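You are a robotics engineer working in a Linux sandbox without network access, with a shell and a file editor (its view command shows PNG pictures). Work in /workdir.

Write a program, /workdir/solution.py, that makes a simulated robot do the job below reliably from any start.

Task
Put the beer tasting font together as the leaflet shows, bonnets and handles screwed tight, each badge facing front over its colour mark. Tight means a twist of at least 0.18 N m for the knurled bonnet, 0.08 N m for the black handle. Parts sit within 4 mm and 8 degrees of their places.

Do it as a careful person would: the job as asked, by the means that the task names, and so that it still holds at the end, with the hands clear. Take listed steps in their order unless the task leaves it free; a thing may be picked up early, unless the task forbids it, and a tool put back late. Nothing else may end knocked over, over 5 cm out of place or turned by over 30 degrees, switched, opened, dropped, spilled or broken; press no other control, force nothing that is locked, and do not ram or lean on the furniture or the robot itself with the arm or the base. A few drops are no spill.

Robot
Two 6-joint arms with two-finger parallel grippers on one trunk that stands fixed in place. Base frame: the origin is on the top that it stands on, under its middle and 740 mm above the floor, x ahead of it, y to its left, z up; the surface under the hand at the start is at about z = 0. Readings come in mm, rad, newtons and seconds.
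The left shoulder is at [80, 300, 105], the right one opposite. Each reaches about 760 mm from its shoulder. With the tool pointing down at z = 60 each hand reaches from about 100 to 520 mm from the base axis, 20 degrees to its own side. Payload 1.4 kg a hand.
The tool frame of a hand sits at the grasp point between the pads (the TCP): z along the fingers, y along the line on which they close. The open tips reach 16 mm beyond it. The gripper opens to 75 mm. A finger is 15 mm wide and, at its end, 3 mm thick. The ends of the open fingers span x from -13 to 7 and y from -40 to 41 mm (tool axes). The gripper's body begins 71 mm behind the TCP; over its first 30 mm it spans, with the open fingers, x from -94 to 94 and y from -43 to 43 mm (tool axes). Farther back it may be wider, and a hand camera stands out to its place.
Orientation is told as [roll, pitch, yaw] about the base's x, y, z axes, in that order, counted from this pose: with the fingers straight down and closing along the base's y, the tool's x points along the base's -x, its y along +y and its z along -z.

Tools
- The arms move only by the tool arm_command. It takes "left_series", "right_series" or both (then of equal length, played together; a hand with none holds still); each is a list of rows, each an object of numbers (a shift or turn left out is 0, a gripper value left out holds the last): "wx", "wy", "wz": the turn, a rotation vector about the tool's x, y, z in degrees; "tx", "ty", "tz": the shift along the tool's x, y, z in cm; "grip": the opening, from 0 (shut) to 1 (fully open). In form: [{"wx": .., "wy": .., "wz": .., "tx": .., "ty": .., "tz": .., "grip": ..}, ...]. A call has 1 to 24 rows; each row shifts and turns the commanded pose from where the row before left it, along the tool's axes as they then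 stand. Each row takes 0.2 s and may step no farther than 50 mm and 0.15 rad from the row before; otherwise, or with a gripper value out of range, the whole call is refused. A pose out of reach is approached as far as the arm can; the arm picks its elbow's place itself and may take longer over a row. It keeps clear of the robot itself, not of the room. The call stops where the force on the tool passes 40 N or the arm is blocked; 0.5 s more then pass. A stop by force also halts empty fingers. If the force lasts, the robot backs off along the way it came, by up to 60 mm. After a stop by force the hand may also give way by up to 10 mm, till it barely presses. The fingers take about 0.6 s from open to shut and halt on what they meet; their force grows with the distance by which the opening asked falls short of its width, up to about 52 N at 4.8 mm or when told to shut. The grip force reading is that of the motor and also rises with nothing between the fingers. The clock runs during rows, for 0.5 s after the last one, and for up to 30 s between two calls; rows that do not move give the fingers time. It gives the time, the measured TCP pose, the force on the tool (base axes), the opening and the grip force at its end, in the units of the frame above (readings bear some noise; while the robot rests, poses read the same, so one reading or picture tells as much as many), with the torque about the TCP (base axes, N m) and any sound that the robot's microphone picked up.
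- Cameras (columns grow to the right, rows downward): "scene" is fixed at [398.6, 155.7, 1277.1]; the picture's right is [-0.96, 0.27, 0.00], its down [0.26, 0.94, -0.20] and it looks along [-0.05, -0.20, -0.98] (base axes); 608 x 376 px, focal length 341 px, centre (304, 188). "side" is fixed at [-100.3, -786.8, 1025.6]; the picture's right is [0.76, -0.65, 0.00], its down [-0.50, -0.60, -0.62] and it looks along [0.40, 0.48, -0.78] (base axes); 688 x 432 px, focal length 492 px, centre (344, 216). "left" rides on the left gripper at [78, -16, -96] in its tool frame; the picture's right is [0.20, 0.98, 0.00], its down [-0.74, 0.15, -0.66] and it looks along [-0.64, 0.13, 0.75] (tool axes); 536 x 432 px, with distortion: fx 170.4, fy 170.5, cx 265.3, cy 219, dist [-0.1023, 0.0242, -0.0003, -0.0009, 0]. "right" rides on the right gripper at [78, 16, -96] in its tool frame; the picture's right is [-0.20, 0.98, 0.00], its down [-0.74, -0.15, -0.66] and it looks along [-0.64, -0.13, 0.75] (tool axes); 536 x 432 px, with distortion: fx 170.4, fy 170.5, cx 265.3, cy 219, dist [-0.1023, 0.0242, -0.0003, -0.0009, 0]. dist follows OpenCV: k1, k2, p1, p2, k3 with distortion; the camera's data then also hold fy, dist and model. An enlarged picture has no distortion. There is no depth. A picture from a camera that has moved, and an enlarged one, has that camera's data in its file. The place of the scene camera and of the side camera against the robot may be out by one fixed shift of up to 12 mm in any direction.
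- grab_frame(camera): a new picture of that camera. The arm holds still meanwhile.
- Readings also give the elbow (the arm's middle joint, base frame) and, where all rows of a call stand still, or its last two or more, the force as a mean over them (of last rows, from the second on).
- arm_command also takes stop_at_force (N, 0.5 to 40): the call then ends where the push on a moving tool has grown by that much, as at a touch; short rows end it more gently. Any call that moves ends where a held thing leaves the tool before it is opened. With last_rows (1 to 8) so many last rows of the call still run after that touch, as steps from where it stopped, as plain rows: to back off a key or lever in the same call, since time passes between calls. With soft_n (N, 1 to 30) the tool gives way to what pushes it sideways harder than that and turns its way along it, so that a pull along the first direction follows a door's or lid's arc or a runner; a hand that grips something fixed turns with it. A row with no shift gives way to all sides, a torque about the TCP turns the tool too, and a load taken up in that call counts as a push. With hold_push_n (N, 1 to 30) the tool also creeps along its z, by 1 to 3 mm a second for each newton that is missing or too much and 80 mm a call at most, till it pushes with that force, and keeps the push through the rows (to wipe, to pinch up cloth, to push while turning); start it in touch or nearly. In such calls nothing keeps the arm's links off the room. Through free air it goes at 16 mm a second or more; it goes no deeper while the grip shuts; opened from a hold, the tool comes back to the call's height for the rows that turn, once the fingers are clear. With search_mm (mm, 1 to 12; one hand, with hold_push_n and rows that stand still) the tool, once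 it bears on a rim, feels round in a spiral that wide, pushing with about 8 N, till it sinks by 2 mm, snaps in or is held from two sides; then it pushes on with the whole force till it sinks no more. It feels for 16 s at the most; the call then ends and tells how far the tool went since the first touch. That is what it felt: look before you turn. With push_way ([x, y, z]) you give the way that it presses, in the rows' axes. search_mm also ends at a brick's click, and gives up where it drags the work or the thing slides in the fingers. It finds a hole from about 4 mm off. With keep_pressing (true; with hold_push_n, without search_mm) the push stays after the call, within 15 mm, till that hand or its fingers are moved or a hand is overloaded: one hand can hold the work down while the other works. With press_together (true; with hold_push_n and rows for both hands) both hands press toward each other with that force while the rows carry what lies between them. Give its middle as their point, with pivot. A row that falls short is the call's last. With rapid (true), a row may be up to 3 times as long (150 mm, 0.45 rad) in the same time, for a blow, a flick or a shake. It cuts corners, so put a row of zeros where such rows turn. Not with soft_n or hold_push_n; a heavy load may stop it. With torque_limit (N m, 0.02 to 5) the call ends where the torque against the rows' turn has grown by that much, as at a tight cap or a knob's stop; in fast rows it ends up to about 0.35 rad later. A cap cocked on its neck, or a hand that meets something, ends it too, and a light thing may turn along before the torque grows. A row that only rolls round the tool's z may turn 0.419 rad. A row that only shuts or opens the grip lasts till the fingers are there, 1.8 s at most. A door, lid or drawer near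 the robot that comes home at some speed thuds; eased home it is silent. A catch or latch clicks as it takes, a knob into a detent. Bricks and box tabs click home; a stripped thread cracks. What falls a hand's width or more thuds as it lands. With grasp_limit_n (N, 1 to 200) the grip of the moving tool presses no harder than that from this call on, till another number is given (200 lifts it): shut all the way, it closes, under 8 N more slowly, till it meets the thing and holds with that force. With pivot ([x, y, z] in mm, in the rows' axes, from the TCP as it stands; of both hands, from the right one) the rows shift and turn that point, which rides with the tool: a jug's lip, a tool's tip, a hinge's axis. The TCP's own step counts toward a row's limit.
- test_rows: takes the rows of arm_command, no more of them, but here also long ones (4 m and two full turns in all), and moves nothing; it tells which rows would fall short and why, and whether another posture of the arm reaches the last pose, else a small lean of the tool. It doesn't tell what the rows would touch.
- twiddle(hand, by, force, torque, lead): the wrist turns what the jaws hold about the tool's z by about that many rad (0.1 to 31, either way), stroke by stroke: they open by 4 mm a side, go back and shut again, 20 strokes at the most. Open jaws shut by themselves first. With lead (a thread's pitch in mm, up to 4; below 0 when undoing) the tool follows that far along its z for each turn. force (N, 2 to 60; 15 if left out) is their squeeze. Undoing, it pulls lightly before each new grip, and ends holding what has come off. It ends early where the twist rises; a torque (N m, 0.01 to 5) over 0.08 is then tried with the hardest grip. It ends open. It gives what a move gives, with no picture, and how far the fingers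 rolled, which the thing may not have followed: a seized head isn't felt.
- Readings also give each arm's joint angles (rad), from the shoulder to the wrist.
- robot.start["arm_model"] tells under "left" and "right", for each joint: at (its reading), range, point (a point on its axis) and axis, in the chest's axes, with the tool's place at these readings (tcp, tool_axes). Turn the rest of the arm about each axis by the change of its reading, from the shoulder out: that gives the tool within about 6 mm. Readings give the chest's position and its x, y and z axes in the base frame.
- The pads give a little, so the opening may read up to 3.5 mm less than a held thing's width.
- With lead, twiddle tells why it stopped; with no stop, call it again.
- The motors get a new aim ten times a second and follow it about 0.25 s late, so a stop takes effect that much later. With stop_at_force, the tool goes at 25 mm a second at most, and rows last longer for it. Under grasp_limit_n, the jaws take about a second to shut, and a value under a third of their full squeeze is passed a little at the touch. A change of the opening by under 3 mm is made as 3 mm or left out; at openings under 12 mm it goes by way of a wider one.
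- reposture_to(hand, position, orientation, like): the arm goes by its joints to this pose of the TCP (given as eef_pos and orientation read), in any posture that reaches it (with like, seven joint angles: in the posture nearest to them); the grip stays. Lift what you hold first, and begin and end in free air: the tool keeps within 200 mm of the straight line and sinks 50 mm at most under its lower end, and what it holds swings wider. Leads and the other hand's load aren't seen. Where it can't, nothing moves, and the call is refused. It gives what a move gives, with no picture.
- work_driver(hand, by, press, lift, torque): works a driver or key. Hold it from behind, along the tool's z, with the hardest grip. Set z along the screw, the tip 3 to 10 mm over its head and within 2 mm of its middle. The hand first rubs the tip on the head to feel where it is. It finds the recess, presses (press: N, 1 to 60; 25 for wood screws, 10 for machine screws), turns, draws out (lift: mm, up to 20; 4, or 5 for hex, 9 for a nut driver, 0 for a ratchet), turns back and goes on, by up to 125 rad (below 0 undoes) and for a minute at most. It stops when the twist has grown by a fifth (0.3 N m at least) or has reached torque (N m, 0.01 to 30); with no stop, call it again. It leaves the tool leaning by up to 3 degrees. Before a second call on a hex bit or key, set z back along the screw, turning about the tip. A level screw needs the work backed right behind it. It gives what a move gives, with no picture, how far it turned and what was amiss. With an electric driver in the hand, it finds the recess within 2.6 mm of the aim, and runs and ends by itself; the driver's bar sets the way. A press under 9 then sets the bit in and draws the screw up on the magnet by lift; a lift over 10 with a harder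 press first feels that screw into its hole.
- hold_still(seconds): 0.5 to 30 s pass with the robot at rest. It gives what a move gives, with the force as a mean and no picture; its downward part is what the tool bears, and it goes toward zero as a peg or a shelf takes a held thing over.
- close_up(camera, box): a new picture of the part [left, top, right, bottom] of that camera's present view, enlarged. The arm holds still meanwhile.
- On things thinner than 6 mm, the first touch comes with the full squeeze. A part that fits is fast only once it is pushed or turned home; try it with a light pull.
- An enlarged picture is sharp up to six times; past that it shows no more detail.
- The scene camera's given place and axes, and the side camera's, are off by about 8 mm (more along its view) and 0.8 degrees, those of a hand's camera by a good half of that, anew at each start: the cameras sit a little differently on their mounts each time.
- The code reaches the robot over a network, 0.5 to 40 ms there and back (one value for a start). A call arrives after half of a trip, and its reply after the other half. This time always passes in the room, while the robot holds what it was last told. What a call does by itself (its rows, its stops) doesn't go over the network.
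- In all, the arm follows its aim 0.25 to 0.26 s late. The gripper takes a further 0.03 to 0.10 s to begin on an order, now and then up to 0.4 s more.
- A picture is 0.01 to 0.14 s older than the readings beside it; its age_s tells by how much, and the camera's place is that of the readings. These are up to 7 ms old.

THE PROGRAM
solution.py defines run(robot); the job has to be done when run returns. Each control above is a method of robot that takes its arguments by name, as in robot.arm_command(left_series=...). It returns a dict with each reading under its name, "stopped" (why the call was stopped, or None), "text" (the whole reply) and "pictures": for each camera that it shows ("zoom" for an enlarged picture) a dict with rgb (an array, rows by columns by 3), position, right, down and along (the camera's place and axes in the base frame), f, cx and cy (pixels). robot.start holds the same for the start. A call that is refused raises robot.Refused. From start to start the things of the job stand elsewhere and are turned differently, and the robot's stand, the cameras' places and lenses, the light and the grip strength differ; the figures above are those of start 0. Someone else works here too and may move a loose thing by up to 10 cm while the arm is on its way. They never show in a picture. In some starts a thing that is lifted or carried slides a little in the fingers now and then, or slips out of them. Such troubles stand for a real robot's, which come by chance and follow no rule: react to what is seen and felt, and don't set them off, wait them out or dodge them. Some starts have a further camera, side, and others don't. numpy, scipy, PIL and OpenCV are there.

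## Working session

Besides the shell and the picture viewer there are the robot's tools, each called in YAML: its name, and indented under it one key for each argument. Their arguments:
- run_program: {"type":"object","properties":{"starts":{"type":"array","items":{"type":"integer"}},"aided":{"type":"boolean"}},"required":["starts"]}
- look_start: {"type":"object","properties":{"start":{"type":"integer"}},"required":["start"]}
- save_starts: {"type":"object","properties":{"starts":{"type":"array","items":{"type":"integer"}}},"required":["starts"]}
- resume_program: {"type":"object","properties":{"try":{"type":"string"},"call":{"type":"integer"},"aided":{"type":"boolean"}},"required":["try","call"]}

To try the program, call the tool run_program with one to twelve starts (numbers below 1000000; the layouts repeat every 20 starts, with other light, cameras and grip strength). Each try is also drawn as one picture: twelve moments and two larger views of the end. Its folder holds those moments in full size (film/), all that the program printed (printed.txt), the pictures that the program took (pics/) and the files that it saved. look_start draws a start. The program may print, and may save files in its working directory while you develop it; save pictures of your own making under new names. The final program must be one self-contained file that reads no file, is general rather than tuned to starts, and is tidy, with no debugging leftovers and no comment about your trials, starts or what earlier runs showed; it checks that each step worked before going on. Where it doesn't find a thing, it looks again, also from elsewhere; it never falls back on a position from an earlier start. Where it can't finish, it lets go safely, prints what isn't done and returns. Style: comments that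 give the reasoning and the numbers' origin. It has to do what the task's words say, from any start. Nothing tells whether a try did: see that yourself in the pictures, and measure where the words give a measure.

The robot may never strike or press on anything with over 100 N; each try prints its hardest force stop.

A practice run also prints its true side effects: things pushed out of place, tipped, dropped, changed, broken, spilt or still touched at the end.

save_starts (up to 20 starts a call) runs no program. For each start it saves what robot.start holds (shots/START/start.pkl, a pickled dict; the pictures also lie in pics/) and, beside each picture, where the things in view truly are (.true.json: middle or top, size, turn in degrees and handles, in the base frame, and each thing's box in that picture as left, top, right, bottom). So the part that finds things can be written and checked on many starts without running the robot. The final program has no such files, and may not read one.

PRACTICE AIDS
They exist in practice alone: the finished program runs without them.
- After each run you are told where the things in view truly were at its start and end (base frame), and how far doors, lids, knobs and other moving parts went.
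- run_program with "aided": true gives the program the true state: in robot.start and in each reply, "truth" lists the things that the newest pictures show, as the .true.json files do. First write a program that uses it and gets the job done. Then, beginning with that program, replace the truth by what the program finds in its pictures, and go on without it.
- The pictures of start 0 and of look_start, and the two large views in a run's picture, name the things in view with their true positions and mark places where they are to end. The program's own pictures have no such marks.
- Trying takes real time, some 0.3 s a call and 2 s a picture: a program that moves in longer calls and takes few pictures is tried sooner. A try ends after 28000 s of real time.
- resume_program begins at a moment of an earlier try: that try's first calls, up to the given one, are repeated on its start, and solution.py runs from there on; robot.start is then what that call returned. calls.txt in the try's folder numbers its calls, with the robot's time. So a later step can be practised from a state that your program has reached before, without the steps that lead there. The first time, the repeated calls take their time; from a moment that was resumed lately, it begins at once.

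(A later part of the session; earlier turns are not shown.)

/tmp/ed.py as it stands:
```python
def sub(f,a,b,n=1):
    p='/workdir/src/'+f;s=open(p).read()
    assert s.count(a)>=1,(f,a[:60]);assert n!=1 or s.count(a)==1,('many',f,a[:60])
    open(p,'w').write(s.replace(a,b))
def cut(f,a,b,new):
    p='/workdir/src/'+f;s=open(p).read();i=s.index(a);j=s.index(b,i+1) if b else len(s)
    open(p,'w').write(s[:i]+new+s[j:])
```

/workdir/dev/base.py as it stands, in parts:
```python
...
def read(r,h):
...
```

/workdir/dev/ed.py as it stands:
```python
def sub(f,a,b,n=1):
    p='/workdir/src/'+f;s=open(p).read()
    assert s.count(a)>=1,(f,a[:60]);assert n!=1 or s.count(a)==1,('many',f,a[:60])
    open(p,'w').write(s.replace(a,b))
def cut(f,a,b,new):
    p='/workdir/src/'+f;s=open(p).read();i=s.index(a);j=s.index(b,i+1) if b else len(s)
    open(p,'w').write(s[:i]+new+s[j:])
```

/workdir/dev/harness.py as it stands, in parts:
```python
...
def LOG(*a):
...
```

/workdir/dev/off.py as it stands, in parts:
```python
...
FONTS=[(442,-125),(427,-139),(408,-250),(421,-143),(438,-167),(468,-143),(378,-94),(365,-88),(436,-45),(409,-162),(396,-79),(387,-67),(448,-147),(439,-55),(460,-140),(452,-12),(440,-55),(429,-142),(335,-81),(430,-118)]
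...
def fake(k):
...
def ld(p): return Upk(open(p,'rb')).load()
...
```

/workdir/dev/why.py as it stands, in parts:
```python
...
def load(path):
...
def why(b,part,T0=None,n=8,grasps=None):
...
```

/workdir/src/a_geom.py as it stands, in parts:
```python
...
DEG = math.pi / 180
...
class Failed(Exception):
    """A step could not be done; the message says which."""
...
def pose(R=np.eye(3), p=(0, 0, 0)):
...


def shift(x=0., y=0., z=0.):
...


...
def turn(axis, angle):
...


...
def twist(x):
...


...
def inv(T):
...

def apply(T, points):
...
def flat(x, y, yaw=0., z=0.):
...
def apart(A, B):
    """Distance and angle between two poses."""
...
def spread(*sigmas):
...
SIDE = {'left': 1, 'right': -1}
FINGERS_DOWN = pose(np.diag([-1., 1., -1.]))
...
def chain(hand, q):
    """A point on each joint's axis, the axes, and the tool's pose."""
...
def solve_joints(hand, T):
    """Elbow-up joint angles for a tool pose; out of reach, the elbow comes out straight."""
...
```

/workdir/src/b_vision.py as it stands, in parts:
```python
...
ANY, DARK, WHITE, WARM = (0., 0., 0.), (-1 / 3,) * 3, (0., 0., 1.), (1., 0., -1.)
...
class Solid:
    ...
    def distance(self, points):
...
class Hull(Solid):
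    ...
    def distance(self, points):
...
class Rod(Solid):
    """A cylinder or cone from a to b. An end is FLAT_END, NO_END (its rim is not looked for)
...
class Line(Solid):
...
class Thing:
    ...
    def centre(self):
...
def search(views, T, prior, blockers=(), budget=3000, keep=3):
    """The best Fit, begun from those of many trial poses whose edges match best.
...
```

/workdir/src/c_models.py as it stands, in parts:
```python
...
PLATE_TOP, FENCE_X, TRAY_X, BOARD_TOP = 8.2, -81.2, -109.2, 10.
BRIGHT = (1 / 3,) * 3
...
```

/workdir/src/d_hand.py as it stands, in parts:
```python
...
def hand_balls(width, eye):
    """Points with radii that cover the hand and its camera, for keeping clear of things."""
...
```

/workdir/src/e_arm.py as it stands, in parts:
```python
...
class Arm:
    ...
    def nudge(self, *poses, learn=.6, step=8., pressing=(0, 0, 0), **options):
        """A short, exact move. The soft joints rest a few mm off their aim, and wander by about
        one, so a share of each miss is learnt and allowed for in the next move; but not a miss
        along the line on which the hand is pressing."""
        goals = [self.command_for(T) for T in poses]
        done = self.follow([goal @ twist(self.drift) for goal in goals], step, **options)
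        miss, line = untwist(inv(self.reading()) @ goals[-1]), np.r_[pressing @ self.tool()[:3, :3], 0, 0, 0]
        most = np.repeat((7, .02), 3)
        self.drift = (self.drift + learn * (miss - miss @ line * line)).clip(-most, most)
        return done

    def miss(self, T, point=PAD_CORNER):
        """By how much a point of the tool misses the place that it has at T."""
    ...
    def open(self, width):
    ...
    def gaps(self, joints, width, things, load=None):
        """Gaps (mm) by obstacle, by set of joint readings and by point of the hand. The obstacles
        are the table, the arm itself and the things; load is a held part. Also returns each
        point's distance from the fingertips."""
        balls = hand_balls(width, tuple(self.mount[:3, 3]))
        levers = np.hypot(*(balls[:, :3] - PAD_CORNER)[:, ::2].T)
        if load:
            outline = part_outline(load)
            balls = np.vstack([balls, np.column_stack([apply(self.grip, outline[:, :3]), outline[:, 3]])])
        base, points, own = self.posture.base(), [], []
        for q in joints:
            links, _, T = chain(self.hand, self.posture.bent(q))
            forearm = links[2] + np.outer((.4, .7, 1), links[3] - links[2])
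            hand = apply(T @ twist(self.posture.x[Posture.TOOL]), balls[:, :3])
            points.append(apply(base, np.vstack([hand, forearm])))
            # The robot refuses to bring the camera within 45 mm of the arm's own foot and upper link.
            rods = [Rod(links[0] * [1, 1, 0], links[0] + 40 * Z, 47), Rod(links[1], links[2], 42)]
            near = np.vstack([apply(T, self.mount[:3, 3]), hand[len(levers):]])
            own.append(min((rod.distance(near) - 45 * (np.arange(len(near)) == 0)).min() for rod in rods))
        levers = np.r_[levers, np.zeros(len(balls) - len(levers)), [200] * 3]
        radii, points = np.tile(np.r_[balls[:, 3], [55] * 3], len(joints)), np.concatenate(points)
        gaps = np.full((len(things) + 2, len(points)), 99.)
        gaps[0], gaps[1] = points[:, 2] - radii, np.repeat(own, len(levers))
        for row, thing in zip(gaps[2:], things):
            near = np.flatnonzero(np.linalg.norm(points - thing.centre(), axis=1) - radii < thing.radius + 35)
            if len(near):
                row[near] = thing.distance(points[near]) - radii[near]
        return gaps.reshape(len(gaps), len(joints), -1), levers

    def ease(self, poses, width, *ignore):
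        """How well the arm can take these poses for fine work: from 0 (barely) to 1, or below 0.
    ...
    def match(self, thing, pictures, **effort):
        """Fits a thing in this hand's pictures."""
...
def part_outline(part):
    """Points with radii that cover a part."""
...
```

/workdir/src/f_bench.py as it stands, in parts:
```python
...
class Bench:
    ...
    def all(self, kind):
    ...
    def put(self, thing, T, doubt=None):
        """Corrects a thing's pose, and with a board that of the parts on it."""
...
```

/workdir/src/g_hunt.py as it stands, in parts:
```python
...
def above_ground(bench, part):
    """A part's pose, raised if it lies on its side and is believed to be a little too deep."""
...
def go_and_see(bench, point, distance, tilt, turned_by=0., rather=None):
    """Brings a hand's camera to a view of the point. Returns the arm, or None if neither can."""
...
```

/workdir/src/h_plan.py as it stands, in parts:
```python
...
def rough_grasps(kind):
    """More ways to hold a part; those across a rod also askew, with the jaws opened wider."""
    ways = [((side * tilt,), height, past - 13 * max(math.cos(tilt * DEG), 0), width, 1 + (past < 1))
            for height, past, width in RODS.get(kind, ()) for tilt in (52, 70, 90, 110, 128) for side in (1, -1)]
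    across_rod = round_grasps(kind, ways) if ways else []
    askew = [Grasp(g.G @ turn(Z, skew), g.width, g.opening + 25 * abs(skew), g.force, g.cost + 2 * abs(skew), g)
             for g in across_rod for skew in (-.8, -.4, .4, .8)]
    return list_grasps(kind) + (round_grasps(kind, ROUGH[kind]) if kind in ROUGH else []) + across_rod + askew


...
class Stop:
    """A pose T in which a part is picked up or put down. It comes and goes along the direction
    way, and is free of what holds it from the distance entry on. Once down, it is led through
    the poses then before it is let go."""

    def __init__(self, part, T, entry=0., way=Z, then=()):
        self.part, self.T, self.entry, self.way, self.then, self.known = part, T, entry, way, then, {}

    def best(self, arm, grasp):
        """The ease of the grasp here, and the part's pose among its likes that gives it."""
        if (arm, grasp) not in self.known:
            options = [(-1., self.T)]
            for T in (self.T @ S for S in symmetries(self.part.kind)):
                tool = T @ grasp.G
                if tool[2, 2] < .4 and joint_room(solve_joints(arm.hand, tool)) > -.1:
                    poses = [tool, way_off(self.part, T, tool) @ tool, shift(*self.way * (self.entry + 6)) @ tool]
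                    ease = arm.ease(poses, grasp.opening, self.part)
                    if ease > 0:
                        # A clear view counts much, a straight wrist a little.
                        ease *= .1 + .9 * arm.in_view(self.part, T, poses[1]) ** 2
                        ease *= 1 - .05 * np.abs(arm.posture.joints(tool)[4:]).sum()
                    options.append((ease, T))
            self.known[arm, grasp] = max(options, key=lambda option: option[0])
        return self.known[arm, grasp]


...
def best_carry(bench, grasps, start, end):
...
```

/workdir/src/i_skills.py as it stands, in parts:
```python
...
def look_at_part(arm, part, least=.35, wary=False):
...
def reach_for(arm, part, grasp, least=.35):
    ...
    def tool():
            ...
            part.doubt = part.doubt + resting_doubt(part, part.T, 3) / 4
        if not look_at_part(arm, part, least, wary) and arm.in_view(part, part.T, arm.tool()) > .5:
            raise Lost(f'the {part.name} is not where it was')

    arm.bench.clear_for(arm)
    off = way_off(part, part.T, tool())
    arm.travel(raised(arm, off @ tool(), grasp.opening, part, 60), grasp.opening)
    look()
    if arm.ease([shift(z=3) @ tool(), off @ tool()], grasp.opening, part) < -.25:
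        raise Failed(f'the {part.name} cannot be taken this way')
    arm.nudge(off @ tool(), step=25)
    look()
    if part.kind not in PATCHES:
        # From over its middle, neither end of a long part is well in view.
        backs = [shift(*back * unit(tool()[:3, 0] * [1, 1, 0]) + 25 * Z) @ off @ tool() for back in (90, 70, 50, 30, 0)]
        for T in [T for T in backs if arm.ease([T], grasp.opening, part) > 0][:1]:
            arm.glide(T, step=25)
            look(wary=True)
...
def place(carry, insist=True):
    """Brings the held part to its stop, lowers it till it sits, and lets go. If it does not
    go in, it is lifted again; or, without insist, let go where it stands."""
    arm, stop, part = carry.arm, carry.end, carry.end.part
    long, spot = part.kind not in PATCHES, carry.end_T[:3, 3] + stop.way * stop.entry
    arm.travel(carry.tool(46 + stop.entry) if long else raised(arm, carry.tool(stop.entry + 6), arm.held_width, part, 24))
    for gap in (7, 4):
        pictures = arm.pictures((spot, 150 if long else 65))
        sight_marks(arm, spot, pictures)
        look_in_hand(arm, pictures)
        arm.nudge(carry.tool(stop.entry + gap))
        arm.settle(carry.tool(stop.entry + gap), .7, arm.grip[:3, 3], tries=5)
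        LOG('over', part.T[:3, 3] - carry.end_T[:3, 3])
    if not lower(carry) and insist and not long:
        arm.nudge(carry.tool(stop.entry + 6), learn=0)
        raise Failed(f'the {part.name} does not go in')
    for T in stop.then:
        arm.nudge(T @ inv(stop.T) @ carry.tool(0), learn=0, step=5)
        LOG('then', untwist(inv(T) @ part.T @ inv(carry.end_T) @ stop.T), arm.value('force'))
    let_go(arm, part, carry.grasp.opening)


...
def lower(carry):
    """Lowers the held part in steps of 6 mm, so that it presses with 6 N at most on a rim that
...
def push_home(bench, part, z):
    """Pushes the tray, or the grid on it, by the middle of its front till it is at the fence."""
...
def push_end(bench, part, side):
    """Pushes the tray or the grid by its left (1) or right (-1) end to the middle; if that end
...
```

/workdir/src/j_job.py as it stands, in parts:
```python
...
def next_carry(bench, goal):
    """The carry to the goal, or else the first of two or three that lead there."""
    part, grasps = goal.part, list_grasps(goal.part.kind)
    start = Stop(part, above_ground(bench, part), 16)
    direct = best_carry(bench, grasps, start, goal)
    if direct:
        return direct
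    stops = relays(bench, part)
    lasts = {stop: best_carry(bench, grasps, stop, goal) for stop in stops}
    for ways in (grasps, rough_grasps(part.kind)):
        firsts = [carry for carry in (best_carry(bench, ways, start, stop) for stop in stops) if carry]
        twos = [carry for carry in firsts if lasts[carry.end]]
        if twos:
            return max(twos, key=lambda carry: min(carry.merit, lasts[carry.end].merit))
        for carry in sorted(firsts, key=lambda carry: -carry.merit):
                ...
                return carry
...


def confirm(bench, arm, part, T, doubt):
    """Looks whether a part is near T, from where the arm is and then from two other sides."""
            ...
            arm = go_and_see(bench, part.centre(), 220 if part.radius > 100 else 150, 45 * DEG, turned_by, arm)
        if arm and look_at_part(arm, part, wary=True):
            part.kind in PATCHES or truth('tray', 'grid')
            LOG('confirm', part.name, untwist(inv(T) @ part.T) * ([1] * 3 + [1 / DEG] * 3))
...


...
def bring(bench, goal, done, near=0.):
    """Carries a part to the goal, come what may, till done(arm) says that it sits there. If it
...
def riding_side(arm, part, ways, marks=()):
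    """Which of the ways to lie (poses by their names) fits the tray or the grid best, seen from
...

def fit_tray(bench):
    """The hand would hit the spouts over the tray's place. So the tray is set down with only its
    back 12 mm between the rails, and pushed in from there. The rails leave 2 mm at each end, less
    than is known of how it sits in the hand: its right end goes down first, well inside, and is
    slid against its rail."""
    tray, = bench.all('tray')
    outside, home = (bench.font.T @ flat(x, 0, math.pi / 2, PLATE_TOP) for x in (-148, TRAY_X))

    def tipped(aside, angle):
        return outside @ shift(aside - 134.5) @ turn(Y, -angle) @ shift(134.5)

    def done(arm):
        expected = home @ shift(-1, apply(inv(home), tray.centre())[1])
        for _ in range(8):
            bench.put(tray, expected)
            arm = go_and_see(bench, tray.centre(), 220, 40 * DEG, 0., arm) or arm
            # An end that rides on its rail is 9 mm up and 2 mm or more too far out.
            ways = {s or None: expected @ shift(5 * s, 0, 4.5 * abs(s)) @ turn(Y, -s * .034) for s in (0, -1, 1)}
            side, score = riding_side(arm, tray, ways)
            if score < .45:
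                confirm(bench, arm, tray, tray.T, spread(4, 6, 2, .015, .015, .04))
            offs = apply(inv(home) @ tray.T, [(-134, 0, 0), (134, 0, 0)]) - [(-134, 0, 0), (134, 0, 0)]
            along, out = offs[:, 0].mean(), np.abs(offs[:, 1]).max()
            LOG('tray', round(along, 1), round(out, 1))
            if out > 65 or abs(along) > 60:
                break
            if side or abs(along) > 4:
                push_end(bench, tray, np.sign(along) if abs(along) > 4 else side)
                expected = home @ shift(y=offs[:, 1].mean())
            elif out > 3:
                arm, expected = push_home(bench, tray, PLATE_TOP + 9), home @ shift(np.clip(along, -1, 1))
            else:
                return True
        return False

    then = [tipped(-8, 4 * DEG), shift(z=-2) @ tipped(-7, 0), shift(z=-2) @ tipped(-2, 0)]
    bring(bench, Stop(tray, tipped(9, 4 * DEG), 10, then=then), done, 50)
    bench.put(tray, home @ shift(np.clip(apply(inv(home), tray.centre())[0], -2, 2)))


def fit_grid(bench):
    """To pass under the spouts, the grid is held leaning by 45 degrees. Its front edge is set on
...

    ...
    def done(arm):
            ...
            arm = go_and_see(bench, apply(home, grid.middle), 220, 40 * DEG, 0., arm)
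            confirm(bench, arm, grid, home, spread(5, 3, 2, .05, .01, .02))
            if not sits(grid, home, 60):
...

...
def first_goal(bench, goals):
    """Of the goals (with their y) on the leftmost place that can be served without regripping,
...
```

View /tmp/a.png

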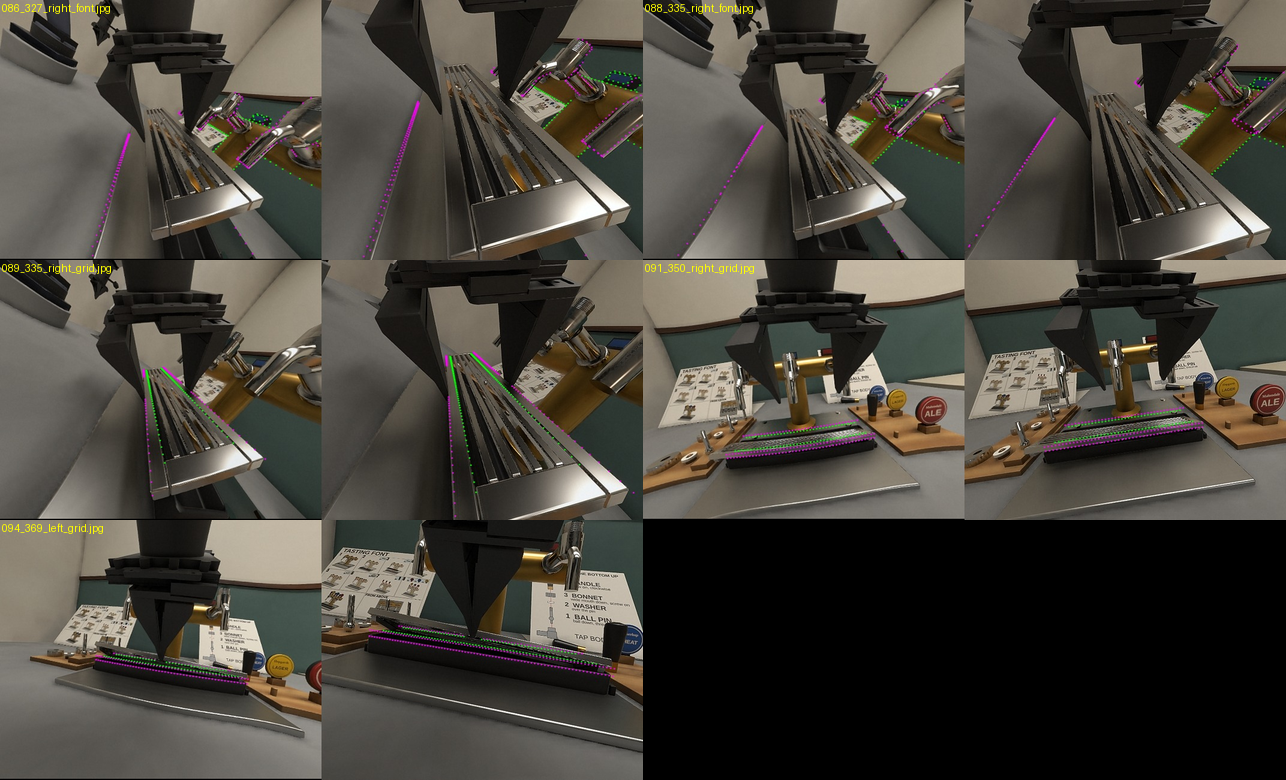

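```bash
cd /workdir && sed -n '/^JOINT_RANGE/,/^def lattice/p' src/a_geom.py | head -70; python - <<'EOF'
import pickle,numpy as np,glob
np.set_printoptions(precision=3,suppress=True,linewidth=200)
s=pickle.load(open('/workdir/shots/0/start.pkl','rb'));print([j['range'] for j in s['arm_model']['right']['joints']] if 'joints' in s['arm_model']['right'] else s['arm_model']['right'])
Q=[]
for f in glob.glob('/workdir/runs/03[789]*/calls.pkl'):
    for n,k,kw,r in pickle.load(open(f,'rb')):
        if k=='arm_command':
            h='left' if 'left_series' in kw else 'right';Q.append(r[h+'_joint angles'])
            if n==333 and '39_start34' in f: print(r['text'])
Q=np.array(Q);print(Q.min(0),Q.max(0));print(np.histogram(Q[:,3],np.arange(2.6,3.1,.02))[0])
EOF
```

```text
JOINT_RANGE = np.array([[-2.5, 2.5], [-1.536, 2.059], [.49, 3.054],
                        [-1.536, 1.536], [-1.536, 1.536], [-2.059, 2.059]])

JOINT_LEVERS = np.array([480, 480, 380, 240, 170, 100])     # mm that the hand moves per rad


def arm_base(hand):
    return np.array([60., 300. * SIDE[hand], 105.])


def pointing(position, heading=0., tilt=0.):
    """Tool pose with the fingers swung up from straight down by tilt, toward heading."""
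    return flat(*position[:2], heading, position[2]) @ turn(Y, -tilt) @ FINGERS_DOWN


def chain(hand, q):
    """A point on each joint's axis, the axes, and the tool's pose."""
    R, p, points, axes = np.eye(3), arm_base(hand), [], []
    for angle, axis, link in zip(q, JOINT_AXES, LINKS):
        points.append(p)
        axes.append(R @ axis)
        R = R @ rotation(axis * angle)
        p = p + R @ link
    return np.array(points), np.array(axes), pose(R, p)


def solve_joints(hand, T):
    """Elbow-up joint angles for a tool pose; out of reach, the elbow comes out straight."""
    R = T[:3, :3]
    wrist = T[:3, 3] - R @ LINKS[5] - arm_base(hand)
    q0 = math.atan2(wrist[1], wrist[0])
    R = rotation(-q0 * Z) @ R
    q4 = -math.asin(min(max(R[1, 2], -1), 1))
    pitch = math.atan2(R[0, 2], R[2, 2]) % (2 * math.pi)
    rest = rotation(-q4 * X) @ rotation(-pitch * Y) @ R
    out = math.hypot(wrist[0], wrist[1]) - LINKS[0, 0] - LINKS[3, 2] * math.sin(pitch)
    up = wrist[2] - LINKS[3, 2] * math.cos(pitch)
    upper, fore = LINKS[1, 2], math.hypot(LINKS[2, 0], LINKS[2, 2])
    bend = math.acos(min(max((out ** 2 + up ** 2 - upper ** 2 - fore ** 2) / (2 * upper * fore), -1), 1))
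    q1 = math.atan2(out, up) - math.atan2(fore * math.sin(bend), upper + fore * math.cos(bend))
    q2 = bend + math.atan2(-LINKS[2, 0], LINKS[2, 2])
    return np.array([q0, q1, q2, pitch - q1 - q2, q4, math.atan2(rest[1, 0], rest[0, 0])])


def joint_room(q):
    """How far (rad) the joint nearest to an end of its range is from it."""
    return min((q - JOINT_RANGE[:, 0]).min(), (JOINT_RANGE[:, 1] - q).min())


def gravity_torques(points, axes, T):
    """Rough load on each joint (N m), from masses guessed by the links' sizes."""
    centres = np.array([(points[1] + points[2]) / 2, (points[2] + points[3]) / 2, points[4],
                        points[4] + 35 * axes[5], apply(T, [-40, 0, -90])])
    weights = np.triu(np.ones((6, 5)), -1) * [1.2, .9, .45, .4, .65] * 9.81e-3
    arms = centres[None] - points[:, None]
    return (weights * (arms[..., 0] * axes[:, None, 1] - arms[..., 1] * axes[:, None, 0])).sum(1)
{'at': [-0.26494, 0.06318, 0.0, 1.75929, 1.33535, 1.57167, -0.26285], 'range': [[-2.58309, 3.01942], [-1.53589, 2.05949], [0.0, 0.0], [0.03491, 3.05433], [-1.53589, 1.53589], [0.03491, 3.10669], [-2.05949, 2.05949]], 'point': [[60.0, -300.0, -40.9], [79.3, -305.2, 0.0], [79.3, -305.2, 0.0], [95.4, -309.6, 263.5], [338.8, -375.6, 260.6], [375.8, -385.7, 186.0], [337.1, -375.2, 151.4]], 'axis': [[0.0, 0.0, 1.0], [0.2618, 0.9651, 0.0], [0.0, 0.0, 0.0], [0.2618, 0.9651, 0.0], [0.2618, 0.9651, 0.0], [-0.965, 0.2618, 0.0161], [-0.0157, 0.0034, -0.9999]], 'slides': [False, False, False, False, False, False, False], 'tcp': [291.0, -374.7, 21.1], 'tool_axes': [[-0.9999, 0.002, 0.0157], [0.0021, 1.0, 0.0033], [-0.0157, 0.0034, -0.9999]]}
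clock: 472.0
left_eef_pos: [-154.5, 456.0, 169.4]
left_orientation: [0.035, 0.009, 2.449]
left_force: [-0.2, -1.3, 0.0]
left_wrist_torque: [0.03, 0.04, -0.05]
left_gripper_width: 0.0
left_grip_force: 36.1
left_joint angles: [-2.485, 0.162, 0.0, 1.475, 1.513, 1.607, -0.035]
left_elbow: [10.2, 337.9, 366.0]
right_eef_pos: [296.7, -187.7, 70.6]
right_orientation: [-0.832, -0.319, 1.967]
right_force: [0.8, -0.1, -2.3]
right_wrist_torque: [-0.04, 0.02, 0.0]
right_gripper_width: 55.2
right_grip_force: 51.6
right_joint angles: [0.531, -0.761, 0.0, 2.805, 0.225, 1.459, -1.243]
right_elbow: [-79.8, -382.0, 296.1]
right joints allow a turn about the tool's z of: [3.665, -0.698]
chest position: [0.1, -0.2, 104.9]
chest axes: [[1.0, 0.0, 0.0], [0.0, 1.0, 0.0], [0.0, 0.0, 1.0]]
[-2.545 -0.953  0.     0.244 -0.101  0.574 -1.827] [1.499 1.206 0.    2.852 1.541 2.758 1.827]
[65 40  9  9 12  9  4 10 19 30 49  4  3  0  0  0  0  0  0  0  0  0  0  0]
```

```bash
cd /workdir && python - <<'EOF'
exec(open('/workdir/dev/why.py').read())
out=[]
for d in sorted(glob.glob('/workdir/runs/03[6789]*')):
    if not os.path.exists(d+'/calls.pkl'): continue
    C=pickle.load(open(d+'/calls.pkl','rb'));cmd={}
    rd=lambda r,h:pose(Rotation.from_euler('xyz',r[h+'_orientation']).as_matrix(),r[h+'_eef_pos'])@FINGERS_DOWN
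    k0=int(d.split('start')[-1]);f=f'/workdir/shots/{k0}/start.pkl'
    if not os.path.exists(f): continue
    s=pickle.load(open(f,'rb'));cmd={h:rd(s,h) for h in SIDE}
    if C[0][0]!=1: continue
    for n,k,kw,r in C:
        if k!='arm_command': continue
        h='left' if 'left_series' in kw else 'right'
        for row in kw[h+'_series']: cmd[h]=cmd[h]@twist(np.array([row.get(a,0) for a in('tx','ty','tz','wx','wy','wz')])*([10]*3+[DEG]*3))
        dist,ang=apart(cmd[h],rd(r,h));qc,qr=solve_joints(h,cmd[h]),solve_joints(h,rd(r,h))
        if qc[2]>2.7 or dist>16 and not r['stopped']: out.append((qc[2],d[-11:],n,h,round(dist),qr,qc[2]-qr[2]))
        if r['stopped'] or dist>25 or ang>.2: cmd[h]=rd(r,h)
out.sort(key=lambda o:o[0])
print(len(out))
for o in out[:12]+out[12::7]: print(round(o[0],3),*o[1:6],round(o[6],3))
EOF
```

```text
409
0.24 036_start18 172 left 471 [ 2.79 -0.39  1.32  3.29  0.08  2.17] -1.078
0.24 036_start18 173 left 31 [-0.59  0.13  0.37  1.53  0.05 -0.88] -0.125
0.24 /037_start5 112 left 17 [-1.16  1.08  0.44  1.37  0.12  0.38] -0.197
0.24 /037_start5 113 left 16 [-1.16  1.09  0.41  1.37  0.12  0.38] -0.172
0.24 /037_start5 125 left 29 [-1.17  1.07  0.48  1.39  0.12  0.38] -0.241
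0.24 /037_start8 354 right 60 [ 1.28  0.73  1.2   0.95  0.71 -0.26] -0.962
0.24 /037_start8 355 right 67 [ 1.28  0.73  1.2   0.95  0.71 -0.26] -0.962
0.24 /037_start8 356 right 68 [ 1.28  0.73  1.2   0.95  0.71 -0.26] -0.962
0.24 /037_start8 357 right 69 [ 1.28  0.73  1.2   0.95  0.71 -0.26] -0.961
0.24 /037_start8 358 right 69 [ 1.28  0.73  1.2   0.95  0.71 -0.26] -0.961
0.24 /037_start8 359 right 69 [ 1.28  0.73  1.2   0.95  0.71 -0.26] -0.961
0.24 /037_start8 360 right 70 [ 1.28  0.73  1.2   0.95  0.71 -0.26] -0.96
0.24 /037_start8 361 right 68 [ 1.28  0.73  1.2   0.95  0.71 -0.26] -0.96
0.24 /037_start8 368 right 67 [ 1.28  0.73  1.2   0.95  0.71 -0.26] -0.958
0.24 /037_start8 416 right 316 [ 1.35  0.75  0.87  1.45  0.55 -0.08] -0.633
0.249 /036_start5 143 left 24 [-1.16  1.06  0.35  1.35  0.15  0.39] -0.103
0.493 /037_start8 408 right 67 [ 1.39  1.17  0.3   1.51  0.74 -0.14] 0.197
0.498 /037_start8 400 right 49 [ 1.39  1.19  0.26  1.53  0.74 -0.14] 0.239
0.656 /037_start8 389 right 68 [ 1.39  1.2   0.24  1.53  0.74 -0.14] 0.416
0.831 036_start17 134 left 19 [-1.14  0.89  0.82  1.04  0.16  0.4 ] 0.013
0.843 036_start17 186 left 17 [-1.14  0.89  0.83  1.03  0.15  0.4 ] 0.009
0.876 036_start17 159 left 16 [-1.13  0.86  0.88  0.99  0.16  0.4 ] -0.001
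0.912 036_start17 167 left 16 [-1.14  0.85  0.92  0.97  0.17  0.39] -0.005
1.023 037_start15 249 left 17 [ 0.41  0.89  0.97  1.46  0.06 -0.17] 0.054
1.037 /037_start8 150 left 99 [-0.95  0.37  1.66  1.02  0.08  0.65] -0.627
1.111 037_start15 325 left 39 [-1.05  0.72  1.13  1.37 -0.01  0.48] -0.023
1.139 /037_start8 135 left 100 [-0.95  0.36  1.67  1.02  0.08  0.66] -0.535
1.172 /037_start8 142 left 103 [-0.95  0.37  1.67  1.02  0.08  0.65] -0.494
1.349 037_start13 254 right 101 [ 1.29  0.24  1.85  0.74  0.71 -0.33] -0.503
1.413 037_start15 364 left 16 [-1.02  0.57  1.4   1.1   0.04  0.54] 0.01
1.447 037_start13 280 right 17 [ 1.28  0.61  1.43  0.76  0.76 -0.34] 0.018
1.492 /037_start8 384 right 88 [ 1.39  1.2   0.24  1.53  0.74 -0.14] 1.252
1.5 037_start15 313 left 16 [-1.    0.49  1.53  1.01  0.07  0.56] -0.032
1.59 037_start15 269 left 16 [ 1.84 -0.51  1.69  1.33  0.06  0.05] -0.096
1.962 039_start24 130 right 17 [-0.14 -0.11  1.99  1.01 -0.02 -0.02] -0.026
2.201 037_start14 384 right 37 [ 0.62 -0.54  2.2   0.66  0.17  0.32] 0.003
2.246 039_start24 240 right 20 [-0.21 -0.08  2.25  1.08 -0.05  0.4 ] -0.008
2.286 039_start24 262 right 21 [ 0.77 -0.01  2.3   0.89 -0.14  1.72] -0.009
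2.297 039_start24 274 right 20 [ 0.77 -0.02  2.31  0.88 -0.14  1.72] -0.01
2.384 039_start24 156 right 17 [-0.03 -0.31  2.42  0.67  0.41  1.09] -0.032
2.415 039_start24 228 right 19 [ 0.57 -0.57  2.45  1.31  0.31 -1.44] -0.037
2.578 /037_start4 183 left 39 [ 0.11 -0.59  2.54  0.79 -0.11 -0.24] 0.039
2.589 039_start24 182 right 18 [ 0.78 -0.46  2.61  0.72  0.27  0.75] -0.021
2.591 037_start14 372 right 19 [ 0.96 -0.3   2.6  -0.01  0.22 -0.95] -0.011
2.622 /038_start8 190 right 17 [ 0.92 -0.38  2.64  0.03  0.17 -0.83] -0.016
2.681 /037_start5 212 right 18 [ 0.87 -0.49  2.69  0.05  0.16 -0.94] -0.013
2.71 /037_start4 192 left 47 [ 0.11 -0.59  2.54  0.79 -0.11 -0.24] 0.17
2.716 /038_start5 196 right 13 [ 0.63 -0.94  2.72  0.48 -0.04 -1.11] -0.006
2.724 039_start24 211 right 57 [ 0.57 -0.57  2.45  1.31  0.31 -1.44] 0.277
2.734 039_start24 218 right 57 [ 0.57 -0.57  2.45  1.31  0.31 -1.44] 0.287
2.741 /037_start7 206 right 4 [ 1.11 -0.79  2.75  0.26  0.35 -0.78] -0.011
2.754 /037_start4 347 right 9 [ 0.51 -0.58  2.76  0.19 -0.03 -1.14] -0.003
2.762 /037_start9 195 right 16 [ 0.49 -0.71  2.78  0.24 -0.12 -1.21] -0.017
2.765 /037_start9 191 right 17 [ 0.49 -0.7   2.78  0.24 -0.11 -1.21] -0.018
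2.767 /037_start7 201 right 14 [ 1.05 -0.77  2.78  0.25  0.31 -0.81] -0.015
2.774 /037_start7 185 right 14 [ 1.04 -0.78  2.79  0.26  0.31 -0.82] -0.015
2.779 039_start34 331 right 17 [ 0.53 -0.76  2.8   0.22 -0.11 -1.24] -0.025
2.784 039_start34 341 right 16 [ 0.52 -0.74  2.81  0.21 -0.12 -1.25] -0.022
2.785 037_start14 360 right 14 [ 0.5  -0.76  2.8   0.21 -0.16 -1.27] -0.015
2.788 /037_start5 203 right 14 [ 0.51 -0.81  2.8   0.25 -0.12 -1.18] -0.008
2.791 /037_start5 199 right 16 [ 0.5  -0.79  2.8   0.25 -0.12 -1.18] -0.006
2.793 036_start14 220 right 11 [ 0.52 -0.76  2.8   0.22 -0.13 -1.25] -0.003
2.796 /037_start5 198 right 12 [ 0.52 -0.8   2.8   0.26 -0.11 -1.17] -0.002
2.799 037_start18 200 right 12 [ 1.21 -0.83  2.81  0.45  0.4  -0.69] -0.006
2.801 036_start14 223 right 11 [ 0.51 -0.73  2.8   0.19 -0.14 -1.26] -0.003
2.806 039_start34 345 right 13 [ 0.49 -0.67  2.81  0.13 -0.15 -1.27] -0.009
2.809 037_start18 213 right 9 [ 1.19 -0.83  2.81  0.44  0.38 -0.71] -0.003
2.822 /038_start5 215 right 9 [ 0.42 -0.7   2.82  0.09 -0.25 -1.24] -0.001
2.825 039_start24 225 right 82 [ 0.57 -0.57  2.45  1.31  0.31 -1.44] 0.377
```

```bash
cd /workdir && python - <<'EOF'
exec(open('/workdir/dev/why.py').read())
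def show(run,ns):
    for n,k,kw,r in pickle.load(open(f'/workdir/runs/{run}/calls.pkl','rb')):
        if n in ns and k=='arm_command':
            h='left' if 'left_series' in kw else 'right'
            T=pose(Rotation.from_euler('xyz',r[h+'_orientation']).as_matrix(),r[h+'_eef_pos'])@FINGERS_DOWN;q=solve_joints(h,T);L=chain(h,q)[0]
            rods=[Rod(L[0]*[1,1,0],L[0]+40*Z,47),Rod(L[1],L[2],42)];B=hand_balls(44,(78,16*-SIDE[h],-96));P=apply(T,B[:,:3])
            print(n,r[h+'_eef_pos'],r[h+'_force'],T[:3,0].round(1),T[:3,2].round(1),[(round((x.distance(P)-B[:,3]).min()),B[(x.distance(P)-B[:,3]).argmin()].round()) for x in rods],[l for l in r['text'].splitlines() if ':' not in l[:22] and 'allow' not in l][:2])
show('039_start24',(204,207,210,211,218,240,262));show('037_start4',(183,192))
EOF
```

```text
204 [206.3, -317.6, 92.3] [1.2, 0.3, 0.0] [ 0.2 -0.9  0.3] [ 0.1 -0.3 -1. ] [(45, array([-17.,  45., -68.,   0.])), (38, array([-30.,  44., -50.,   0.]))] []
211 [204.9, -316.3, 91.8] [0.6, 0.1, -0.4] [ 0.4 -0.9  0.3] [ 0.1 -0.3 -1. ] [(34, array([-64.,  31., -84.,  13.])), (28, array([-51.,  42., -50.,   0.]))] ["right hand out of reach, approached as far as the arm can: row 1 (row 1: the arm would meet the robot's body; short by 6.0 mm and 0.017 rad)"]
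218 [204.8, -316.3, 91.8] [0.9, -0.4, -0.4] [ 0.4 -0.9  0.3] [ 0.1 -0.3 -1. ] [(34, array([-64.,  31., -84.,  13.])), (28, array([-51.,  42., -50.,   0.]))] ["right hand out of reach, approached as far as the arm can: row 1 (row 1: the arm would meet the robot's body; short by 6.0 mm and 0.017 rad)"]
240 [229.8, -309.2, 45.1] [0.5, 0.6, 0.6] [-0.8  0.6  0.1] [-0.1  0.1 -1. ] [(52, array([  85.,   16., -105.,   30.])), (43, array([  85.,   16., -105.,   30.]))] []
262 [187.2, -84.7, 21.9] [0.8, 1.8, -2.4] [-0.6  0.8  0.1] [-0.1  0.1 -1. ] [(141, array([-80., -31., -84.,  13.])), (127, array([-80., -31., -84.,  13.]))] []
183 [236.8, 328.0, 52.1] [1.1, 0.8, 0.7] [-0.8 -0.3 -0.4] [ 0.4  0.2 -0.9] [(1, array([  85.,  -16., -105.,   30.])), (-4, array([  85.,  -16., -105.,   30.]))] ["left hand out of reach, approached as far as the arm can: row 1 (row 1: the arm would meet the robot's body; short by 8.0 mm and 0.0 rad)"]
192 [236.7, 327.9, 52.0] [0.9, 0.4, 2.0] [-0.8 -0.3 -0.4] [ 0.4  0.2 -0.9] [(0, array([  85.,  -16., -105.,   30.])), (-4, array([  85.,  -16., -105.,   30.]))] ["left hand out of reach, approached as far as the arm can: row 1 (row 1: the arm would meet the robot's body; short by 8.0 mm and 0.0 rad)"]
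```

```bash
cd /workdir && python - <<'EOF'
exec(open('/workdir/dev/ed.py').read())
sub('e_arm.py',"most = np.repeat((7, .02), 3)","most = np.repeat((14, .03), 3)")
sub('e_arm.py','''The soft joints rest a few mm off their aim, and wander by about
        one,''','''The soft joints rest up to 15 mm off their aim, and wander by about
        one,''')
sub('e_arm.py','''            # The robot refuses to bring the camera within 45 mm of the arm's own foot and upper link.
''','''            # The robot keeps the camera's lens 45 mm, and the hand 30 mm, off its own foot and upper link.
''')
sub('e_arm.py','''            near = np.vstack([apply(T, self.mount[:3, 3]), hand[len(levers):]])
            own.append(min((rod.distance(near) - 45 * (np.arange(len(near)) == 0)).min() for rod in rods))
''','''            own.append(min((rod.distance(hand) - kept).min() for rod in rods))
''')
sub('e_arm.py','''        if load:
            outline = part_outline(load)
''','''        kept = np.r_[balls[:-4, 3] + 30, 38, 14, 14, 14]
        if load:
            outline = part_outline(load)
            kept = np.r_[kept, outline[:, 3]]
''')
sub('h_plan.py','''the poses then before it is let go."""

    def __init__(self, part, T, entry=0., way=Z, then=()):
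        self.part, self.T, self.entry, self.way, self.then, self.known = part, T, entry, way, then, {}
''','''the poses then before it is let go. By slack, the hand may come closer to things than usual."""

    def __init__(self, part, T, entry=0., way=Z, then=(), slack=0.):
        self.part, self.T, self.entry, self.way, self.then, self.slack = part, T, entry, way, then, slack
        self.known = {}
''')
sub('h_plan.py',"ease = arm.ease(poses, grasp.opening, self.part)\n","ease = min(arm.ease(poses, grasp.opening, self.part) + self.slack, 1.)\n")
sub('h_plan.py',"(52, 70, 90, 110, 128)","(42, 55, 72, 90, 108, 128)")
sub('j_job.py','''    start = Stop(part, above_ground(bench, part), 16)
    direct = best_carry(bench, grasps, start, goal)
''','''    start, tight = (Stop(part, above_ground(bench, part), 16, slack=slack) for slack in (0, .35))
    direct = best_carry(bench, grasps, start, goal)
''')
sub('j_job.py','''    for ways in (grasps, rough_grasps(part.kind)):
        firsts = [carry for carry in (best_carry(bench, ways, start, stop) for stop in stops) if carry]
''','''    for ways, start in ((grasps, start), (rough_grasps(part.kind), tight)):
        firsts = [carry for carry in (best_carry(bench, ways, start, stop) for stop in stops) if carry]
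''')
sub('i_skills.py',"grasp.opening, part) < -.25:\n        raise Failed(f'the {part.name} cannot be taken","grasp.opening, part) < -.6:\n        raise Failed(f'the {part.name} cannot be taken")
sub('i_skills.py','''    if not lower(carry) and insist and not long:''','''    if insist and np.linalg.norm(arm.miss(carry.tool(stop.entry + 4), arm.grip[:3, 3])) > 4:
        raise Failed(f'the {part.name} cannot be brought over its place')
    if not lower(carry) and insist and not long:''')
cut('j_job.py','def fit_tray(bench):','def fit_grid(','''def fit_tray(bench):
    """The hand would hit the spouts over the tray's place. So the tray is set down with only its
    back 12 mm between the rails, and pushed in from there. The rails leave 2 mm at each end, less
    than is known of how it sits in the hand: one end goes down first, well inside, and is slid
    against its rail."""
    tray, = bench.all('tray')
    outside, home = (bench.font.T @ flat(x, 0, math.pi / 2, PLATE_TOP) for x in (-148, TRAY_X))

    def one_end_first(s):
        def tipped(aside, angle, z=0.):
            return outside @ shift(s * (aside - 134.5), 0, z) @ turn(Y, -s * angle) @ shift(s * 134.5)

        return Stop(tray, tipped(9, 4 * DEG), 10, then=[tipped(-8, 4 * DEG), tipped(-7, 0, -3), tipped(-2, 0, -3)])

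    def done(arm):
        expected = home @ shift(y=apply(inv(home), tray.centre())[1])
        for _ in range(8):
            bench.put(tray, expected)
            arm = go_and_see(bench, tray.centre(), 220, 40 * DEG, 0., arm) or arm
            # An end that rides on its rail is 9 mm up and 2 mm or more too far out.
            ways = {s or None: expected @ shift(4 * s, 0, 4.5 * abs(s)) @ turn(Y, -s * .034) for s in (0, -1, 1)}
            side, score = riding_side(arm, tray, ways)
            if score < .42:
                confirm(bench, arm, tray, tray.T, spread(5, 6, 2, .015, .015, .04))
            offs = apply(inv(home) @ tray.T, [(-134, 0, 0), (134, 0, 0)]) - [(-134, 0, 0), (134, 0, 0)]
            along, out = offs[:, 0].mean(), np.abs(offs[:, 1]).max()
            LOG('tray', round(along, 1), round(out, 1))
            if out > 65 or abs(along) > 60:
                break
            if abs(along) > 6.5 or side and (out < 3 or expected is home):
                push_end(bench, tray, np.sign(along))
                expected = home @ shift(y=offs[:, 1].mean())
            elif out > 3:
                push_home(bench, tray, PLATE_TOP + 9)
                expected = home
            else:
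                return True
        return False

    bring(bench, first_goal(bench, {one_end_first(s): 0 for s in (1, -1)}), done, 50)
    bench.put(tray, home @ shift(np.clip(apply(inv(home), tray.centre())[0], -2, 2)))


''')
EOF
cat > dev/p10.py <<'EOF'
exec(open('/workdir/dev/why.py').read())
import re
for run in sys.argv[1:]:
    d='/workdir/runs/'+run;L=open(d+'/log.txt').read().splitlines()
    for i,l in enumerate(L):
        m=re.match(r'\[\d+\] fit (\d+) \w+ grid',l)
        if not m or 'riding' not in L[i+1]: continue
        nxt=[x for x in L[i+1:i+9] if 'truth drip' in x]
        f=ld(f'{d}/fits/{int(m[1]):03d}.pkl');font=[t for t in f['blockers'] if t.name=='font'][0]
        home=font.T@flat(TRAY_X,0,math.pi/2,24.2)
        ways = {None: home, 0: home @ shift(0, -4, 3) @ turn(X, -.115), **{s: home @ shift(z=3) @ turn(Y, -s * .023) for s in (-1, 1)},'dip':home@shift(0,4,12)@turn(X,26*DEG)@shift(z=-7)}
        marks = [Line((-134, 27.8, 6.2), (134, 27.8, 6.2), -Z, BRIGHT, 4.), Line((-134, -27.8, 13.8), (134, -27.8, 13.8), Z, ANY, 3.)]
        fs={s:search([(p,f['thing'].solids+marks) for p in f['pictures']],S,spread(1.5, 1.5, .4, .004, .001, .008),f['blockers']) for s,S in ways.items()}
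        print(run,m[1],' '.join(f'{s}:{x.score:.2f}/{x.merit:.0f}' for s,x in fs.items()),nxt[0].split('grid')[1][:50],flush=True)
EOF
python dev/p10.py 039_start34 039_start33 039_start28 038_start5 038_start8 037_start4 037_start7 037_start9 037_start10 037_start13 037_start18 2>&1 | cut -c1-170; cat dev/p5.py | head -20
```

```text
039_start34 94 None:0.66/416 0:0.51/132 -1:0.31/-26 1:0.31/-25 dip:0.39/40  [332.0, -146.0, 36.0] yaw -90.0 tilt 26 [9.0, 64.
039_start33 66 None:0.72/475 0:0.65/390 -1:0.41/93 1:0.44/137 dip:0.48/100  [337.0, -50.0, 31.0] yaw -90.0 tilt 0 [24.0, 38.0
039_start28 64 None:0.75/522 0:0.64/366 -1:0.43/117 1:0.43/120 dip:0.62/191  [337.0, -51.0, 31.0] yaw -90.0 tilt 0 [24.0, 38.0
038_start5 66 None:0.73/499 0:0.58/300 -1:0.40/85 1:0.41/97 dip:0.46/85  [337.0, -147.0, 31.0] yaw -90.0 tilt 0 [24.0, 38.
038_start8 66 None:0.38/54 0:0.32/-22 -1:0.33/-3 1:0.46/158 dip:0.32/-12  [333.0, -42.0, 42.0] yaw -90.0 tilt 12 [20.0, 64.
038_start8 72 None:0.68/432 0:0.58/302 -1:0.36/32 1:0.36/32 dip:0.33/-0  [337.0, -50.0, 31.0] yaw -90.0 tilt 0 [24.0, 38.0
037_start4 141 None:0.72/475 0:0.65/386 -1:0.41/92 1:0.41/93 dip:0.62/194  [337.0, -148.0, 31.0] yaw -90.0 tilt 0 [24.0, 38.
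037_start7 93 None:0.69/440 0:0.59/315 -1:0.34/14 1:0.37/41 dip:0.42/57  [287.0, -100.0, 31.0] yaw 90.0 tilt 0 [24.0, 38.0
037_start9 96 None:0.75/525 0:0.66/399 -1:0.33/-2 1:0.40/86 dip:0.43/65  [337.0, -148.0, 31.0] yaw -90.0 tilt 0 [24.0, 38.
037_start10 100 None:0.69/452 0:0.60/324 -1:0.34/12 1:0.39/72 dip:0.42/59  [287.0, -100.0, 31.0] yaw -90.0 tilt 0 [24.0, 38.
037_start13 119 None:0.62/365 0:0.54/255 -1:0.33/-9 1:0.34/3 dip:0.18/-103  [337.0, -50.0, 31.0] yaw -90.0 tilt 0 [24.0, 38.0
037_start18 97 None:0.72/510 0:0.65/398 -1:0.39/68 1:0.43/122 dip:0.52/130  [237.0, -101.0, 31.0] yaw 90.0 tilt 0 [24.0, 38.0
exec(open('dev/off.py').read())
def show(a,r,t0):
    w=np.vstack([joint_steps(p,q,40) for p,q in zip([a.joints()]+r,r)]);z=max(chain(a.hand,q)[2][2,3] for q in w)
    print(f'{a.hand[0]}{len(r)} n{len(w)}/{len(joint_steps(a.joints(),r[-1],40))} z{z:.0f} {time.time()-t0:.1f}s',end=' | ')
for k in map(int,sys.argv[1:]):
    b=fake(k);b.wall.T=shift(y=max(FONTS[k][1],-190));print(k,end=' ')
    t,g=parts(b,'tray')[0],parts(b,'grid')[0]
    lean=b.font.T@shift(TRAY_X-31.3,0,30.4)@turn(Y,-45*DEG)@flat(27.8,0,math.pi/2,-6.2)
    pin,h=parts(b,'pin')[1],parts(b,'handle')[1]
    for p,goal in ((t,Stop(t,b.font.T@flat(-148,0,math.pi/2,PLATE_TOP),10)),(g,Stop(g,lean,10,lean[:3,2])),(pin,Stop(pin,b.font.T@shift(TAP_X,0,172),26)),(h,Stop(h,b.font.T@shift(TAP_X,95,227.5),10))):
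        c=best_carry(b,list_grasps(p.kind),Stop(p,p.T,16),goal)
        if not c: print('NONE',end=' | ');continue
        a=c.arm;a.held=p;a.grip=inv(c.grasp.G)
        setp(b,a.hand,a.command_for(raised(a,shift(z=26)@c.start_T@c.grasp.G,c.grasp.width,p,60)))
        t0=time.time()
        try: show(a,a.route(a.posture.joints(shift(*goal.way*(56 if p.radius>100 else goal.entry+20))@c.end_T@c.grasp.G),c.grasp.width,20),t0)
        except TypeError: print('FAIL',round(time.time()-t0),end=' | ')
        a.held=None;setp(b,a.hand,park_poses(a.hand)[-1])
        if p.radius>100: p.T=b.font.T@flat(TRAY_X,0,math.pi/2,PLATE_TOP)
    print()
```

```bash
cd /workdir && python - <<'EOF'
exec(open('/workdir/dev/ed.py').read())
sub('j_job.py','def confirm(bench, arm, part, T, doubt):','def confirm(bench, arm, part, T, doubt, least=.35):')
sub('j_job.py','look_at_part(arm, part, wary=True):\n            part.kind in','look_at_part(arm, part, least, wary=True):\n            part.kind in')
sub('j_job.py','''            confirm(bench, arm, grid, home, spread(5, 3, 2, .05, .01, .02))''','''            # Its many parallel edges fit by 0.4 even where it lies quite askew.
            confirm(bench, arm, grid, home, spread(5, 3, 2, .05, .01, .02), least=.5)''')
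EOF
grep -h -B1 "truth narrow" runs/03[789]*/log.txt | grep " grid " | awk '{print $6}' | sort | tr '\n' ' '
cat > dev/p5.py <<'EOF'
exec(open('dev/rep.py').read())
class Got(Exception): pass
def bring(b,goal,*a):
    t0=time.time()
    try: c=next_carry(b,goal);print(goal.part.name,'D' if c.end is goal else 'R',c.arm.hand[0],round(c.ease,2),f'{time.time()-t0:.0f}s',end=' | ')
    except Failed: print(goal.part.name,'NONE',end=' | ')
for k in map(int,sys.argv[1:]):
    b=fake(k);b.wall.T=shift(y=max(FONTS[k][1],-190));print(k,end=' ')
    fit_tray(b);fit_grid(b);print()
EOF
./par dev/p5.py
```

```text
0.39 0.50 0.59 0.61 0.72 0.73 0.78 0.79 0.79 0.80 0.81 0.84 0.84 0.93 0.94 0.96 0.96 0.97 0.97 0 tray D l 0.81 0s | grid D r 0.72 0s | 
1 tray D l 0.82 0s | grid D r 0.72 0s | 
2 tray D l 0.71 0s | grid D r 0.66 0s | 
3 tray D l 0.82 0s | grid D r 0.72 0s | 
4 tray D l 0.55 0s | grid D r 0.94 0s | 
5 tray D l 0.76 0s | grid D r 0.94 0s | 
6 tray D l 0.84 0s | grid D r 0.94 0s | 
7 tray D l 0.84 0s | grid D r 0.93 0s | 
8 tray D l 0.85 0s | grid D r 0.94 0s | 
9 tray D l 0.77 0s | grid D r 0.72 0s | 
10 tray D l 0.84 0s | grid D r 0.94 0s | 
11 tray D l 0.85 0s | grid D r 0.75 0s | 
12 tray D l 0.76 0s | grid D r 0.94 0s | 
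13 tray D l 0.83 0s | grid D r 0.94 0s | 
14 tray D l 0.76 0s | grid D r 0.93 0s | 
15 tray D l 0.84 0s | grid D r 0.94 0s | 
16 tray D l 0.83 0s | grid D r 0.72 0s | 
17 tray D l 0.29 0s | grid D r 0.94 0s | 
18 tray D l 0.82 0s | grid D r 0.71 0s | 
19 tray D l 0.81 0s | grid D r 0.92 0s | 
```

```bash
cd /workdir && ./mk
```

```text
(no output)
```

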